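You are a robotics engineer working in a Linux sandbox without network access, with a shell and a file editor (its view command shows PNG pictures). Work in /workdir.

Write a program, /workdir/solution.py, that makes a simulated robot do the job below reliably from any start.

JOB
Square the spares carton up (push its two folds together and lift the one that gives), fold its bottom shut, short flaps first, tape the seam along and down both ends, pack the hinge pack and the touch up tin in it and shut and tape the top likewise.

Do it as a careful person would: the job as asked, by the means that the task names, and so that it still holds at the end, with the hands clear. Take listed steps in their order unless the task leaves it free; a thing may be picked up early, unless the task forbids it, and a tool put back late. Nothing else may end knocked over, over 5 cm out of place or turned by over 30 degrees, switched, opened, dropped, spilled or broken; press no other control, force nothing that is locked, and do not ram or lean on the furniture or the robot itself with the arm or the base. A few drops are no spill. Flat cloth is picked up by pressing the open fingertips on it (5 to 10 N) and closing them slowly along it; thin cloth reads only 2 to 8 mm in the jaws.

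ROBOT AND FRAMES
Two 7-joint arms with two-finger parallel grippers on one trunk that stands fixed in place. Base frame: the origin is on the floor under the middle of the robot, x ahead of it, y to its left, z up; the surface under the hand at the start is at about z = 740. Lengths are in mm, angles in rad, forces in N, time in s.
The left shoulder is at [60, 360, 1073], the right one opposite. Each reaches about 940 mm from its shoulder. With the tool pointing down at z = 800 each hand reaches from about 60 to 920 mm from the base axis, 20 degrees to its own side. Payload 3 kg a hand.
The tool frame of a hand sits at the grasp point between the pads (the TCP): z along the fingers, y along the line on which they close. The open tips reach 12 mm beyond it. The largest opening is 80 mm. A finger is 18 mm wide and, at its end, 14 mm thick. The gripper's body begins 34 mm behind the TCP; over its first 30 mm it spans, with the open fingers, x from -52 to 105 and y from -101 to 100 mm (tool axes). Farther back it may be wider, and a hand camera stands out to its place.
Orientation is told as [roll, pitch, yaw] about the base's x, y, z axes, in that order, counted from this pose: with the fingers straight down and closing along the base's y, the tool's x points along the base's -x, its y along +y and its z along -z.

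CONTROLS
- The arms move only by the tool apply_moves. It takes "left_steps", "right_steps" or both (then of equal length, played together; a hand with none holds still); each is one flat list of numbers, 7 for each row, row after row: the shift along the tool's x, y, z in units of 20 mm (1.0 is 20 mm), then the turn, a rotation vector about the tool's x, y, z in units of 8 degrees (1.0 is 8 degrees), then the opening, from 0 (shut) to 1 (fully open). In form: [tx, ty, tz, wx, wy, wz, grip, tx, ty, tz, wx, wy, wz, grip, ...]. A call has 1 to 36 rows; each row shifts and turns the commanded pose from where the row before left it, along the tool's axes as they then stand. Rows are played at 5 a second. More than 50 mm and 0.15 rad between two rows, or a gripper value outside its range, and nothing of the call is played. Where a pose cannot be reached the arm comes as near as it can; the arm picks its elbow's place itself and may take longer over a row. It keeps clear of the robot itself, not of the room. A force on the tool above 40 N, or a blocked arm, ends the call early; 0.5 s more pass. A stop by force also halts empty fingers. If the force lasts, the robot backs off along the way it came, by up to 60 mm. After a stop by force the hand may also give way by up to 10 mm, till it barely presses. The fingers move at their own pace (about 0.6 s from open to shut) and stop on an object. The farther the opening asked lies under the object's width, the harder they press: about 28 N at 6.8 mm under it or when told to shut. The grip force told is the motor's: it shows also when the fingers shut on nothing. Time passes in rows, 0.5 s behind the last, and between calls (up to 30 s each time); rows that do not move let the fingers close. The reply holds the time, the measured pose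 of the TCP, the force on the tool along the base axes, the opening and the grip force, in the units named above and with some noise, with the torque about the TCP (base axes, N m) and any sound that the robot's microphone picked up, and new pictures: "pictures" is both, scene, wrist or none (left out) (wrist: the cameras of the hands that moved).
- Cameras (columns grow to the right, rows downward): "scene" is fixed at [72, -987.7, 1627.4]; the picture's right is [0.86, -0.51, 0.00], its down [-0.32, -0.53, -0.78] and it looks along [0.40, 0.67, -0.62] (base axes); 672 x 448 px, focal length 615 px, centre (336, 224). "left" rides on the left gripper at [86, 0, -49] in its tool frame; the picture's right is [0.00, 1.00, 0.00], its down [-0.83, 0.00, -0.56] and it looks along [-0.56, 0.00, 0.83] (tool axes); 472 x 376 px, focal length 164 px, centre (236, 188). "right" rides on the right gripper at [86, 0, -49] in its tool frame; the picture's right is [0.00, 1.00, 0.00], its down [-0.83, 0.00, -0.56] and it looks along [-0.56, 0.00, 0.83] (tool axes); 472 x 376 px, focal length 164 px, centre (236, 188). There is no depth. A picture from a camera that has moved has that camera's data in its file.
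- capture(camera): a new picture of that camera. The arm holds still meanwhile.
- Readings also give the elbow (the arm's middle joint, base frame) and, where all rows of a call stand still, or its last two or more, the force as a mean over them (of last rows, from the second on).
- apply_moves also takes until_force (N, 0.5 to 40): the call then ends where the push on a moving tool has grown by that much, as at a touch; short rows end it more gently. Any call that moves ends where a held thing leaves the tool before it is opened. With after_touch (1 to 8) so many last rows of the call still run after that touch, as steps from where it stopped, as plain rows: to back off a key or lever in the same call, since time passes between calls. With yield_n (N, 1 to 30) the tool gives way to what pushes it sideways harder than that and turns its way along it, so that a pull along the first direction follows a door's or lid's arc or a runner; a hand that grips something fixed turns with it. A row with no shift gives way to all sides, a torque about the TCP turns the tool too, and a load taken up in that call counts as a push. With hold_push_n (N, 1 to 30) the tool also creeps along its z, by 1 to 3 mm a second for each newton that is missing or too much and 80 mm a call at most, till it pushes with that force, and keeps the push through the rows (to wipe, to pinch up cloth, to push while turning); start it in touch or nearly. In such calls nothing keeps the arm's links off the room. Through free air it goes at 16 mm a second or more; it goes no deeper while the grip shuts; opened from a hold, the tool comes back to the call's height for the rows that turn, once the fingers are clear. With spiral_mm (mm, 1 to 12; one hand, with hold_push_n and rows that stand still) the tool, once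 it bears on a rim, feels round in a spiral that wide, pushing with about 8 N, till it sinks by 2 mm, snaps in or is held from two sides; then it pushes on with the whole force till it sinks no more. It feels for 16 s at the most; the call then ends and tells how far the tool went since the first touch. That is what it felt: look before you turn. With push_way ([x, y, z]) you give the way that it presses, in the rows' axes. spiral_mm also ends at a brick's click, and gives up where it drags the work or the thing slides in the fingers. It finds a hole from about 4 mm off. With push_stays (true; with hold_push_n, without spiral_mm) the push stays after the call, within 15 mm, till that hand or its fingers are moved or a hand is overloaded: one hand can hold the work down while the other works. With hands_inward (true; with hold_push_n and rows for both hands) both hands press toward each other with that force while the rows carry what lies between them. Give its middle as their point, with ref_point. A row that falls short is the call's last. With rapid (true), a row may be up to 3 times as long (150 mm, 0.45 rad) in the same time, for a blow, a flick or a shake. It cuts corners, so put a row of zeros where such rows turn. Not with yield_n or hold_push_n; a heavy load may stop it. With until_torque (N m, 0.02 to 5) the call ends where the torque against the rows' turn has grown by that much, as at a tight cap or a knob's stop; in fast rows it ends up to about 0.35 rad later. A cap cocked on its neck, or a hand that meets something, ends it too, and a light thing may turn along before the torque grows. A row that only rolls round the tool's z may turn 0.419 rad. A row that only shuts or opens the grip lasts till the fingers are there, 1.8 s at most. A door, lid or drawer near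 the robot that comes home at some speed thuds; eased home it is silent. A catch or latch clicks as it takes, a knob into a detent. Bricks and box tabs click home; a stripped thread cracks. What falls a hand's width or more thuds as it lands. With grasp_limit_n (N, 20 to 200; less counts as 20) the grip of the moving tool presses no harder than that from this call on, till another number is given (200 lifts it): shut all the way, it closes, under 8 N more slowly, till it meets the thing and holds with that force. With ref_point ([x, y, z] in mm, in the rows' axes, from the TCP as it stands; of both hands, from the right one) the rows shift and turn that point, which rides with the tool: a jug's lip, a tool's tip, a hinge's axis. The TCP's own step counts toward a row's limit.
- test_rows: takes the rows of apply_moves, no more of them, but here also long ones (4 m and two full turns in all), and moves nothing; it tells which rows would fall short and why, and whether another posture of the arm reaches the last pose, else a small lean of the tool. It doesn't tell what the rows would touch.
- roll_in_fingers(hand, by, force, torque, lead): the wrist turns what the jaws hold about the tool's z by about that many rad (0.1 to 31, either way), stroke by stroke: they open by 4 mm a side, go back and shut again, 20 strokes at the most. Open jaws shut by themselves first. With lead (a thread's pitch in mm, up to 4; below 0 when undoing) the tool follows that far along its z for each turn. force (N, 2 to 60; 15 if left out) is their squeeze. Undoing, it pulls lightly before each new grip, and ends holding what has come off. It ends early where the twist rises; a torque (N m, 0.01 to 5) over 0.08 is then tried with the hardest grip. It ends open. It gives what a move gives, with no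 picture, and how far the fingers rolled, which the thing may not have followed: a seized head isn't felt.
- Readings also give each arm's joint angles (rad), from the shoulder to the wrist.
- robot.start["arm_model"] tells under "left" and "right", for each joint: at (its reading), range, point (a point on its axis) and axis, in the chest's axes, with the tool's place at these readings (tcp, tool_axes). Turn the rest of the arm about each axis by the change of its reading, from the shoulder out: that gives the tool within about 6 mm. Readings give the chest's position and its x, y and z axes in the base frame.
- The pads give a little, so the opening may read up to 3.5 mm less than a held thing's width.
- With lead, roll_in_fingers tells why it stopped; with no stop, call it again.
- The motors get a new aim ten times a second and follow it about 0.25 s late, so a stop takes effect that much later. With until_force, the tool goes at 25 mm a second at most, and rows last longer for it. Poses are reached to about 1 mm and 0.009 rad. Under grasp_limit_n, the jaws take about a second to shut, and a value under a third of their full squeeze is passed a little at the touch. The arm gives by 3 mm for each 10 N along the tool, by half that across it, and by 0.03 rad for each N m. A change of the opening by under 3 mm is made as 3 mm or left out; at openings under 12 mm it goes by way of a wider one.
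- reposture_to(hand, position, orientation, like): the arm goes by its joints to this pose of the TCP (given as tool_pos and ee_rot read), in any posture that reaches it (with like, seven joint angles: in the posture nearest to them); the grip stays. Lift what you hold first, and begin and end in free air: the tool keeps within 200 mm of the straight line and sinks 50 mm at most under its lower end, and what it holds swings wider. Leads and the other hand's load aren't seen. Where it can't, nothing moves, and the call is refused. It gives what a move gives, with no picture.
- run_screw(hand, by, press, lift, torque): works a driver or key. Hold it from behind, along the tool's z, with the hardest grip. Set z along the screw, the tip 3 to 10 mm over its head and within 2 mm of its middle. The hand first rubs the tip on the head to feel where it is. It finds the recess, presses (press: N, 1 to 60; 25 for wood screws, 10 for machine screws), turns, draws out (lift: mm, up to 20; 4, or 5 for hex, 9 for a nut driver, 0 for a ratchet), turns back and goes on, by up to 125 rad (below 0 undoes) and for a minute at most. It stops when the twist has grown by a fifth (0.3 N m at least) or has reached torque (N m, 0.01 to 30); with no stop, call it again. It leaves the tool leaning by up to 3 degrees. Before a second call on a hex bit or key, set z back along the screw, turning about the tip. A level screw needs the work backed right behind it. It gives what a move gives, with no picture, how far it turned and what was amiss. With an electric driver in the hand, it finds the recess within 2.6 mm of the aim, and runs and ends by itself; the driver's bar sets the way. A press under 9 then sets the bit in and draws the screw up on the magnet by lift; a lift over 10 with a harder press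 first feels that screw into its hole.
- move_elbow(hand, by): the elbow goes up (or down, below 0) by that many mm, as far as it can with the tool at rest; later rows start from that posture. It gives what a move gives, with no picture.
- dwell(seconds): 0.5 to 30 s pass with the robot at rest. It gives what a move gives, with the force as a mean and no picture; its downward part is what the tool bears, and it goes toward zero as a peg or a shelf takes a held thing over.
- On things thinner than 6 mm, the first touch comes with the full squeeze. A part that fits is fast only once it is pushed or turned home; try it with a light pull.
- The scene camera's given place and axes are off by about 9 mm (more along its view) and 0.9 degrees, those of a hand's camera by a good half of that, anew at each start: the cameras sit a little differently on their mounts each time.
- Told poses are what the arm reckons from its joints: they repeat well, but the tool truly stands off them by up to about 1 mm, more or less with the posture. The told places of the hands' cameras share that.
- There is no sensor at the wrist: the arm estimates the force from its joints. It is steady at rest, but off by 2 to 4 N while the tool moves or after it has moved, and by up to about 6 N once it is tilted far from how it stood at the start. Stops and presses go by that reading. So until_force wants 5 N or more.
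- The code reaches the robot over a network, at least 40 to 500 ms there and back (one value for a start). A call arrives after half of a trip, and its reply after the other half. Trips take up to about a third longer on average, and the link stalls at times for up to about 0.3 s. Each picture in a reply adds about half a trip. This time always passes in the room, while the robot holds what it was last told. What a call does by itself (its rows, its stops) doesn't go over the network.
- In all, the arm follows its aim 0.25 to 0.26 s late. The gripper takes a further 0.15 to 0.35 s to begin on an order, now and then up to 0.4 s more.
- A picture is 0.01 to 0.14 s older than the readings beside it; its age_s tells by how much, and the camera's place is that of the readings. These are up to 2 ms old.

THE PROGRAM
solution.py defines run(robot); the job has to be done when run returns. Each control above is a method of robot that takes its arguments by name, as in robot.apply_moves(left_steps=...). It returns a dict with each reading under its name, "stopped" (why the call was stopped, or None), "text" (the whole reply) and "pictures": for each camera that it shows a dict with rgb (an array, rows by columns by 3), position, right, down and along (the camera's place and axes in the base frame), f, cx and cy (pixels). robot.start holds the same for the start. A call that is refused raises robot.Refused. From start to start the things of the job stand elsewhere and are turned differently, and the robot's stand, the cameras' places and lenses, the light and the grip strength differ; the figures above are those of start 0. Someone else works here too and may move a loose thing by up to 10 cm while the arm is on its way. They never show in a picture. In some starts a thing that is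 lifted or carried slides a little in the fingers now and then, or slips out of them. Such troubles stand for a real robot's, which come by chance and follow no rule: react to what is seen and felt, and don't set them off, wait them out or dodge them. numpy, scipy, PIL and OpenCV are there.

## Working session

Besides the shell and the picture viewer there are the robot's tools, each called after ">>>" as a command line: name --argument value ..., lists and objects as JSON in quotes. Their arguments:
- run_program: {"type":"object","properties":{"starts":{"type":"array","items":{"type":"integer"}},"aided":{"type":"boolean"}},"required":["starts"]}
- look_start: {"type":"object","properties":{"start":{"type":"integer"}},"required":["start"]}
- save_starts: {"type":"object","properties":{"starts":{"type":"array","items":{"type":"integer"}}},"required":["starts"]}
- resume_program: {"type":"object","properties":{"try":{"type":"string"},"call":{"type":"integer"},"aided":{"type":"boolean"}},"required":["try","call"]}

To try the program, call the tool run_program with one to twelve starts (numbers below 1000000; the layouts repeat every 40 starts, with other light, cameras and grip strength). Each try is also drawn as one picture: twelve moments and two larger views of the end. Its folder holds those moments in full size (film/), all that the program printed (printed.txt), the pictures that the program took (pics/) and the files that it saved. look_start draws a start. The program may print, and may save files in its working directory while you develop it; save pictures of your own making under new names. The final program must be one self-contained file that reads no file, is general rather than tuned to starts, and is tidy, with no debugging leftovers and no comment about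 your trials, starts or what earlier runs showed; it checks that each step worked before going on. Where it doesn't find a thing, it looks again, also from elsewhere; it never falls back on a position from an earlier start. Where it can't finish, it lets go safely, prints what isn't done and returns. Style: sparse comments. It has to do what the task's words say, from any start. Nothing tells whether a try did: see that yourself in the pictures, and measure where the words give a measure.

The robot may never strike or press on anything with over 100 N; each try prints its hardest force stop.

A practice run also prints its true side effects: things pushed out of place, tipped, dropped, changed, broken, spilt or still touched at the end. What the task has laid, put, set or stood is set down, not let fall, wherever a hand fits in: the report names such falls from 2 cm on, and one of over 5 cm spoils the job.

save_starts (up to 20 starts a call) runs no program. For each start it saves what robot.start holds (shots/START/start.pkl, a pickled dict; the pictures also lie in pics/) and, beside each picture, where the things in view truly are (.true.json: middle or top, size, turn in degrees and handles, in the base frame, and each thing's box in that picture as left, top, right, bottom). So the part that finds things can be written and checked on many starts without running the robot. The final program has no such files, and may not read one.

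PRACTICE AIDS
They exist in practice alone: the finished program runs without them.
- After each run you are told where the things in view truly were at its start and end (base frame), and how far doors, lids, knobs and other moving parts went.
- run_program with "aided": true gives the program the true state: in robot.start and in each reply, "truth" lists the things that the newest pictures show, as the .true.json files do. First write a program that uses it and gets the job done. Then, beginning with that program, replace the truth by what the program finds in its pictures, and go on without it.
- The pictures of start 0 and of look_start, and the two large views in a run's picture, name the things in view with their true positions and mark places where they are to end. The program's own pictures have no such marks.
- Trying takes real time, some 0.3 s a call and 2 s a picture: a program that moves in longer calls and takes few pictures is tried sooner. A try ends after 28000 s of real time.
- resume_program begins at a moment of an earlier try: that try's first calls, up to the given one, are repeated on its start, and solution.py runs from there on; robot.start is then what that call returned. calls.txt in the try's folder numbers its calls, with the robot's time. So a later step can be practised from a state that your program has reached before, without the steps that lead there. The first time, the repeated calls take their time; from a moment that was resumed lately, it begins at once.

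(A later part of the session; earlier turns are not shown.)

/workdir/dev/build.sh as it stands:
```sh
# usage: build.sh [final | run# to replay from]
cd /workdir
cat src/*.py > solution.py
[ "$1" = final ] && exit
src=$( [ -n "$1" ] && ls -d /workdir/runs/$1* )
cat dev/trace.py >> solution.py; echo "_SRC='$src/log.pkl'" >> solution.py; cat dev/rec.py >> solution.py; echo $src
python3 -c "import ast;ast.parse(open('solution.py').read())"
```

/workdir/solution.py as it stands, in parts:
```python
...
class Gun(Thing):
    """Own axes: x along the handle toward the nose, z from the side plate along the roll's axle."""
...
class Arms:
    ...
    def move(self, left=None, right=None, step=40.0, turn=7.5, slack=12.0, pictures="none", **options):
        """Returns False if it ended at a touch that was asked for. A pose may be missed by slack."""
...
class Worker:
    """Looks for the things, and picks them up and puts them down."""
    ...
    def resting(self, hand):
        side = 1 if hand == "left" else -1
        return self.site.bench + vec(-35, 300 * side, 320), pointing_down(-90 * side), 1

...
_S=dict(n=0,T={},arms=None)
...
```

```bash
cd /workdir; cat > dev/hook_face.py <<'E'

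_tgo=Worker.turn_gun_over; _sv=Worker.survey
def turn_gun_over(self,gun):
    print('TURN OVER',gun.rest); _tgo(self,gun); t=_S['T'].get('blue tape gun',{}); print('NOW',gun.rest,t.get('handles'),t.get('yaw'),t.get('tilt'))
def survey(self):
    _sv(self); self.gun_home=copy.copy(self.gun); keep=dict(Gun.TIPPED)
    Gun.TIPPED.update(base=(25,88),belly=(5,132))
    self.arms.move(left=[self.resting('left')])
    self.turn_gun_over(self.gun)
    if self.gun.rest=='belly': self.turn_gun_over(self.gun)
    if self.gun.rest=='base':
        Gun.TIPPED.update(base=(35,112)); self.turn_gun_over(self.gun)
    Gun.TIPPED.update(keep)
Worker.turn_gun_over=turn_gun_over; Worker.survey=survey
E
sh dev/build.sh; cat dev/hook_face.py >> solution.py
```

```text
(no output)
```

>>> run_program --starts '[40,21]' --aided true

```text
start 40: the program ran to its end; ended at 214 s after 51 calls; force stops 0; side effects: none; picture: runs/056_start40/film.png
truly, at the start (base frame, mm): spares carton middle [704.0, -206.0, 742.0], turned -100.0 degrees; hinge pack middle [542.0, 132.0, 760.0], turned 125.0 degrees; spares carton inside top [663.0, -199.0, 813.0], turned -100.0 degrees; touch up tin middle [648.0, 19.0, 769.0], turned -95.0 degrees; circuit breaker middle [635.0, 325.0, 778.0], turned -90.0 degrees; circuit breaker middle [635.0, 375.0, 778.0], turned -90.0 degrees; circuit breaker middle [765.0, 340.0, 778.0], turned -90.0 degrees; thumb screw middle [535.0, 410.0, 758.0], turned -90.0 degrees; fault current switch middle [635.0, 440.0, 778.0], turned -90.0 degrees; circuit breaker middle [765.0, 390.0, 778.0], turned -90.0 degrees; spares carton back bottom flap middle [597.0, -329.0, 751.0], turned to 0.0 degrees (shut 90.0, open 0.0); circuit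 breaker middle [765.0, 440.0, 778.0], turned -90.0 degrees; spares carton back wall middle [680.0, -344.0, 751.0], turned to 178.0 degrees (shut 90.0, open 0.0); spares carton front bottom flap middle [622.0, -192.0, 742.0], turned to 0.0 degrees (shut 90.0, open 0.0); spares carton left bottom flap middle [631.0, -163.0, 748.0], turned to 0.0 degrees (shut 90.0, open 0.0); spares carton back top flap middle [762.0, -359.0, 751.0], turned to 0.0 degrees (shut 90.0, open 0.0)
truly, at the end (base frame, mm): hinge pack middle [542.0, 132.0, 760.0], turned 125.0 degrees; spares carton inside top [644.0, -183.0, 814.0], turned -98.0 degrees; touch up tin middle [648.0, 19.0, 769.0], turned -95.0 degrees; circuit breaker middle [635.0, 375.0, 778.0], turned -90.0 degrees; circuit breaker middle [635.0, 325.0, 778.0], turned -90.0 degrees; fault current switch middle [635.0, 440.0, 778.0], turned -90.0 degrees; blue tape gun middle [716.0, -491.0, 817.0], turned -25.0 degrees; circuit breaker middle [765.0, 390.0, 778.0], turned -90.0 degrees; circuit breaker middle [765.0, 340.0, 778.0], turned -90.0 degrees; spares carton back wall middle [667.0, -327.0, 751.0], turned to 178.0 degrees (shut 90.0, open 0.0); circuit breaker middle [765.0, 440.0, 778.0], turned -90.0 degrees; thumb screw middle [535.0, 410.0, 758.0], turned -90.0 degrees; spares carton back bottom flap middle [584.0, -316.0, 750.0], turned to 0.4 degrees (shut 90.0, open 0.0); spares carton back top flap middle [750.0, -338.0, 750.0], turned to 0.1 degrees (shut 90.0, open 0.0); spares carton front bottom flap middle [603.0, -177.0, 742.0], turned to 0.1 degrees (shut 90.0, open 0.0); spares carton left wall middle [690.0, -158.0, 748.0], turned to 2.0 degrees (shut 90.0, open 0.0)
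truly, parts that move: spares carton back bottom flap turns from 90 (shut) to 0 (open) degrees: 0 at the start, 0 to 0.4 on the way, 0.4 at the end; spares carton back wall turns from 90 (shut) to 0 (open) degrees: 178 at the start, 178 to 178 on the way, 178 at the end; spares carton front bottom flap turns from 90 (shut) to 0 (open) degrees: 0 at the start, 0 to 0.1 on the way, 0.1 at the end; spares carton left bottom flap turns from 90 (shut) to 0 (open) degrees: 0 at the start, 0 to 0.1 on the way, 0.1 at the end; spares carton back top flap turns from 90 (shut) to 0 (open) degrees: 0 at the start, 0 to 0.1 on the way, 0.1 at the end; spares carton left wall turns from 90 (shut) to 0 (open) degrees: 2 at the start, 2 to 2 on the way, 2 at the end; spares carton left top flap turns from 90 (shut) to 0 (open) degrees: 0 at the start, 0 to 0.1 on the way, 0.1 at the end; spares carton front top flap turns from 90 (shut) to 0 (open) degrees: 0 at the start, 0 to 0 on the way, -0 at the end

start 21: the program ran to its end; ended at 87 s after 22 calls; force stops 0; side effects: none; picture: runs/056_start21/film.png
truly, at the start (base frame, mm): spares carton middle [748.0, 141.0, 742.0], turned -100.0 degrees; hinge pack middle [548.0, 226.0, 760.0], turned -129.0 degrees; spares carton inside top [706.0, 148.0, 813.0], turned -100.0 degrees; touch up tin middle [560.0, 57.0, 769.0], turned 64.0 degrees; circuit breaker middle [635.0, 475.0, 778.0], turned -90.0 degrees; spares carton back bottom flap middle [640.0, 18.0, 751.0], turned to 0.0 degrees (shut 90.0, open 0.0); circuit breaker middle [635.0, 525.0, 778.0], turned -90.0 degrees; thumb screw middle [535.0, 560.0, 758.0], turned -90.0 degrees; fault current switch middle [635.0, 590.0, 778.0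], turned -90.0 degrees; spares carton back wall middle [723.0, 3.0, 751.0], turned to 178.0 degrees (shut 90.0, open 0.0); circuit breaker middle [765.0, 490.0, 778.0], turned -90.0 degrees; spares carton left bottom flap middle [674.0, 185.0, 748.0], turned to 0.0 degrees (shut 90.0, open 0.0); blue tape gun middle [641.0, -294.0, 769.0], turned 10.0 degrees; spares carton front bottom flap middle [665.0, 156.0, 742.0], turned to 0.0 degrees (shut 90.0, open 0.0); circuit breaker middle [765.0, 540.0, 778.0], turned -90.0 degrees; spares carton left wall middle [753.0, 171.0, 748.0], turned to 2.0 degrees (shut 90.0, open 0.0)
truly, at the end (base frame, mm): spares carton middle [748.0, 141.0, 742.0], turned -100.0 degrees; hinge pack middle [548.0, 226.0, 760.0], turned -129.0 degrees; spares carton inside top [706.0, 148.0, 813.0], turned -100.0 degrees; touch up tin middle [560.0, 57.0, 769.0], turned 64.0 degrees; circuit breaker middle [635.0, 475.0, 778.0], turned -90.0 degrees; blue tape gun middle [821.0, -294.0, 814.0], turned 168.0 degrees; circuit breaker middle [635.0, 525.0, 778.0], turned -90.0 degrees; circuit breaker middle [765.0, 490.0, 778.0], turned -90.0 degrees; circuit breaker middle [765.0, 540.0, 778.0], turned -90.0 degrees; fault current switch middle [635.0, 590.0, 778.0], turned -90.0 degrees; thumb screw middle [535.0, 560.0, 758.0], turned -90.0 degrees; spares carton left bottom flap middle [674.0, 185.0, 748.0], turned to 0.0 degrees (shut 90.0, open 0.0); circuit breaker middle [765.0, 590.0, 778.0], turned -90.0 degrees; spares carton left wall middle [753.0, 171.0, 748.0], turned to 2.0 degrees (shut 90.0, open 0.0); spares carton front bottom flap middle [665.0, 156.0, 742.0], turned to 0.0 degrees (shut 90.0, open 0.0); spares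 carton left top flap middle [832.0, 156.0, 748.0], turned to 0.0 degrees (shut 90.0, open 0.0)
truly, parts that move: spares carton back bottom flap turns from 90 (shut) to 0 (open) degrees: 0 at the start, 0 to 0 on the way, 0 at the end; spares carton back wall turns from 90 (shut) to 0 (open) degrees: 178 at the start, 178 to 178 on the way, 178 at the end; spares carton left bottom flap turns from 90 (shut) to 0 (open) degrees: 0 at the start, 0 to 0 on the way, 0 at the end; spares carton front bottom flap turns from 90 (shut) to 0 (open) degrees: 0 at the start, 0 to 0 on the way, 0 at the end; spares carton left wall turns from 90 (shut) to 0 (open) degrees: 2 at the start, 2 to 2 on the way, 2 at the end; spares carton left top flap turns from 90 (shut) to 0 (open) degrees: 0 at the start, 0 to 0 on the way, 0 at the end; spares carton front top flap turns from 90 (shut) to 0 (open) degrees: 0 at the start, 0 to 0 on the way, 0 at the end; spares carton back top flap turns from 90 (shut) to 0 (open) degrees: 0 at the start, 0 to 0 on the way, 0 at the end
```

```bash
cd /workdir; python3 dev/sum.py 056 | cut -c1-150 | head -60; grep -h 'SEE tape' runs/056*/out.txt | cut -c17-22 | tr '\n' ' '
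```

```text
056_start21 #22 back_off:581 t87 lay0 F(5, '#16 search:763') pack q0.88 e1.9 tin q0.90 e1.8 gun q0.02 e0.9
      #6 TURN OVER base
      #22 Stopped, as the tape gun was not found. Still to do: square the carton, shut and tape the bottom, pack the hin
056_start40 #51 back_off:581 t214 lay0 F(5, '#37 look_round:707') pack q0.86 e1.5 tin q0.91 e2.0 gun q0.19 e24.0
      #6 TURN OVER base
      #16 NOW belly [[653.0, -487.0, 758.0]] -17.0 90
      #16 TURN OVER belly
      #26 NOW face [[648.0, -387.0, 769.0]] -36.0 180
      #26 TURN OVER face
      #41 Could not turn gun over: the tape gun was not found.
      #51 Stopped, as the tape gun was not found. Still to do: square the carton, shut and tape the bottom, pack the hin
q0.91  q0.19  q0.02  q0.86  q0.68  q0.86  q0.29  q0.19  q0.29  q0.19  
```

```bash
cd /workdir && ls && ls dev src keep && wc -l src/*.py
```

```text
dev
keep
pics
runs
shots
solution.py
src
start0
v
dev:
build.sh
bx.sh
chk1.py
chk2.py
data.py
drift.py
e1.py
e10.py
e11.py
e12.py
e13.py
e14.py
e15.py
e16.py
e17.py
e18.py
e19.py
e2.py
e20.py
e21.py
e3.py
e4.py
e5.py
e6.py
e7.py
e8.py
e9.py
ed.py
edge.py
h1.py
h12.py
h3.py
h4.py
h7.py
hook_face.py
kin.py
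last.py
last.sh
lay.py
lib0.py
log.py
mk.sh
mock.py
mont.py
o.sh
p.sh
plot.py
rec.py
refit.py
rips.py
s1.py
sum.py
t.py
trace.py
truth.py
vis.py
x1.py
x2.py
x3.py

keep:
v047.py
v053.py
v053_traced.py

src:
a_base.py
b_shapes.py
c_eyes.py
d_arms.py
e_site.py
f_job.py
   63 src/a_base.py
  103 src/b_shapes.py
  279 src/c_eyes.py
  158 src/d_arms.py
   74 src/e_site.py
  697 src/f_job.py
 1374 total
```

```bash
cd /workdir && cat src/a_base.py src/b_shapes.py
```

```text
"""Squares up the spares carton, tapes its bottom, packs it and tapes its top.

Lengths are in mm and angles in degrees, in the base frame unless said otherwise.
"""
import collections
import contextlib
import copy
import functools
import itertools
import re

import cv2
import numpy as np
from scipy.spatial.transform import Rotation

TABLE = 740.0
HANDS = ("left", "right")
X, Y, Z = np.eye(3)
DOWN = np.diag([-1.0, 1.0, -1.0])


class Trouble(Exception):
    """A step did not work."""


class Blocked(Trouble):
    """A hand could not go where it was sent."""


def vec(*values):
    return np.array(values, float)


def sin(angle):
    return np.sin(np.radians(angle))


def cos(angle):
    return np.cos(np.radians(angle))


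def rot(axis, angle):
    x, y, z = axis
    cross = np.array([[0, -z, y], [z, 0, -x], [-y, x, 0]])
    return np.eye(3) + sin(angle) * cross + (1 - cos(angle)) * cross @ cross


def wrap(angle, period=360):
    return (angle + period / 2) % period - period / 2


def ramp(value, zero, one):
    return np.clip((value - zero) / (one - zero), 0, 1)


def block(xs, ys, zs):
    return np.array(list(itertools.product(xs, ys, zs)), float)


def drum(x, y, radius, zs):
    return np.array([(x + radius * cos(a), y + radius * sin(a), z) for a in range(0, 360, 15) for z in zs])


# ---------------------------------------------------------------- the things

class Thing:
    """Convex parts with a colour each, and the figures that place them on the table."""

    def __init__(self, name, parts=(), period=360, **rests):
        self.name, self.own_parts, self.period = name, parts, period
        self.rests = rests or {"base": np.eye(3)}
        self.rest = next(iter(self.rests))
        self.x = self.y = self.z = self.yaw = 0.0

    def at(self, x=0.0, y=0.0, z=0.0):
        return vec(self.x, self.y, TABLE + self.z) + rot(Z, self.yaw) @ vec(x, y, z)

    def parts(self):
        return self.own_parts

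    def shape(self):
        parts = [(colour, corners @ self.rests[self.rest].T) for colour, corners in self.parts()]
        lowest = min(corners[:, 2].min() for _, corners in parts)
        return [(colour, corners - lowest * Z) for colour, corners in parts]

    def size(self):
        return np.ptp(np.concatenate([corners for _, corners in self.shape()]), axis=0)

    def solids(self):
        turn, origin = rot(Z, self.yaw), self.at()
        return [(colour, corners @ turn.T + origin) for colour, corners in self.shape()]


class Carton(Thing):
    """Own axes: x along the long walls, y across them, z toward the bottom flaps."""

    LENGTH, WIDTH, CARD, FLAP = 200.0, 140.0, 3.5, 70.0
    SHORT_HINGE, LONG_HINGE = 44.0, 48.0
    FLAT, SQUARED = 18, 55

    def __init__(self):
        super().__init__("spares carton", period=180, side=rot(X, 90), top=np.eye(3), end=rot(Y, 90), bottom=rot(Y, 180))
        self.corner = 2.0
        self.bottom_short = self.bottom_long = self.top_short = self.top_long = 0.0
        self.long_skew = 0.0
        self.creased = self.taped = ()

    def parts(self):
        along = vec(self.LENGTH / 2, 0, 0)
        across = self.WIDTH / 2 * vec(cos(self.corner), sin(self.corner), 0)
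        panels = []
        for middle, half, skew in ((-across, along, 1), (along, across, 0), (across, -along, -1), (-along, -across, 0)):
            size = np.linalg.norm(half)
            axes = np.array([half / size, np.cross(half / size, Z), Z])
            hinge = self.LONG_HINGE if skew else self.SHORT_HINGE
            folds = (self.bottom_long, self.top_long) if skew else (self.bottom_short, self.top_short)
            panels.append(middle + block((-size, size), (0, self.CARD), (-hinge, hinge)) @ axes)
            flap = block((3 - size, size - 3), (-self.CARD / 2, self.CARD / 2), (0, self.FLAP))
            for end, fold in zip((1, -1), folds):
                fold += skew * self.long_skew * (end * self.rests[self.rest][2, 2] > 0.5)
                folded = flap @ rot(X, fold).T + vec(0, self.CARD / 2, hinge)
                panels.append(middle + folded * vec(1, 1, end) @ axes)
        return [("card", panel) for panel in panels]

    def middle(self):
        return self.at(z=-min((corners @ self.rests[self.rest][2]).min() for _, corners in self.parts()))

    def holds(self, thing):
        along, across, _ = rot(Z, -self.yaw) @ (thing.at() - self.at())
        return self.rest == "bottom" and abs(along) < self.LENGTH / 2 and abs(across) < self.WIDTH / 2


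def hinge_pack():
    return Thing("hinge pack", [("pack", block((-24.7, 24.7), (-44.5, 44.5), (-19.25, 19.25)))], period=180,
                 base=np.eye(3), side=rot(Y, 90))


def touch_up_tin():
    return Thing("touch up tin", [("tin", drum(0, 0, 28, (-28, 28)))], period=180, base=np.eye(3), side=rot(Y, 90))


class Gun(Thing):
    """Own axes: x along the handle toward the nose, z from the side plate along the roll's axle."""

    ROLL, ROLLER = vec(130.4, 26.6, 29), vec(235, -33.5, 29)
    LEANS = {"base": (0, 0), "rim": (-20, -90), "face": (-4, -180), "belly": (-7, 90)}
    TIPPED = {"rim": (-12, -48), "face": (25, -92), "belly": (5, 48)}

    def __init__(self):
        super().__init__("tape gun", **{rest: self.attitude(0, *lean) for rest, lean in self.LEANS.items()})

    @staticmethod
    def attitude(yaw, pitch, roll):
        return rot(Z, yaw) @ rot(Y, pitch) @ rot(X, roll)

    def heading(self):
        """The yaw, within the range that the right wrist can turn through."""
        return wrap(self.yaw - 45) + 45

    def parts(self):
        nose = np.r_[drum(*self.ROLLER[:2], 12, (0, 58)), block((168, 174), (60, 66), (0, 54)), block((50, 130), (-24, -16), [0])]
        hub = "blue", drum(*self.ROLL[:2], 38, (53.5, 54.5))
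        plate = None, np.r_[block((53, 175), (-18, 40), [0]), drum(*self.ROLLER[:2], 12, [0])]
        return [("blue", block((-59, 71), (-10.8, 10.8), (15, 43))), hub if self.rest == "base" else plate,
                ("orange", drum(*self.ROLL[:2], 54, (4.5, 53.5))), (None, nose)]
```

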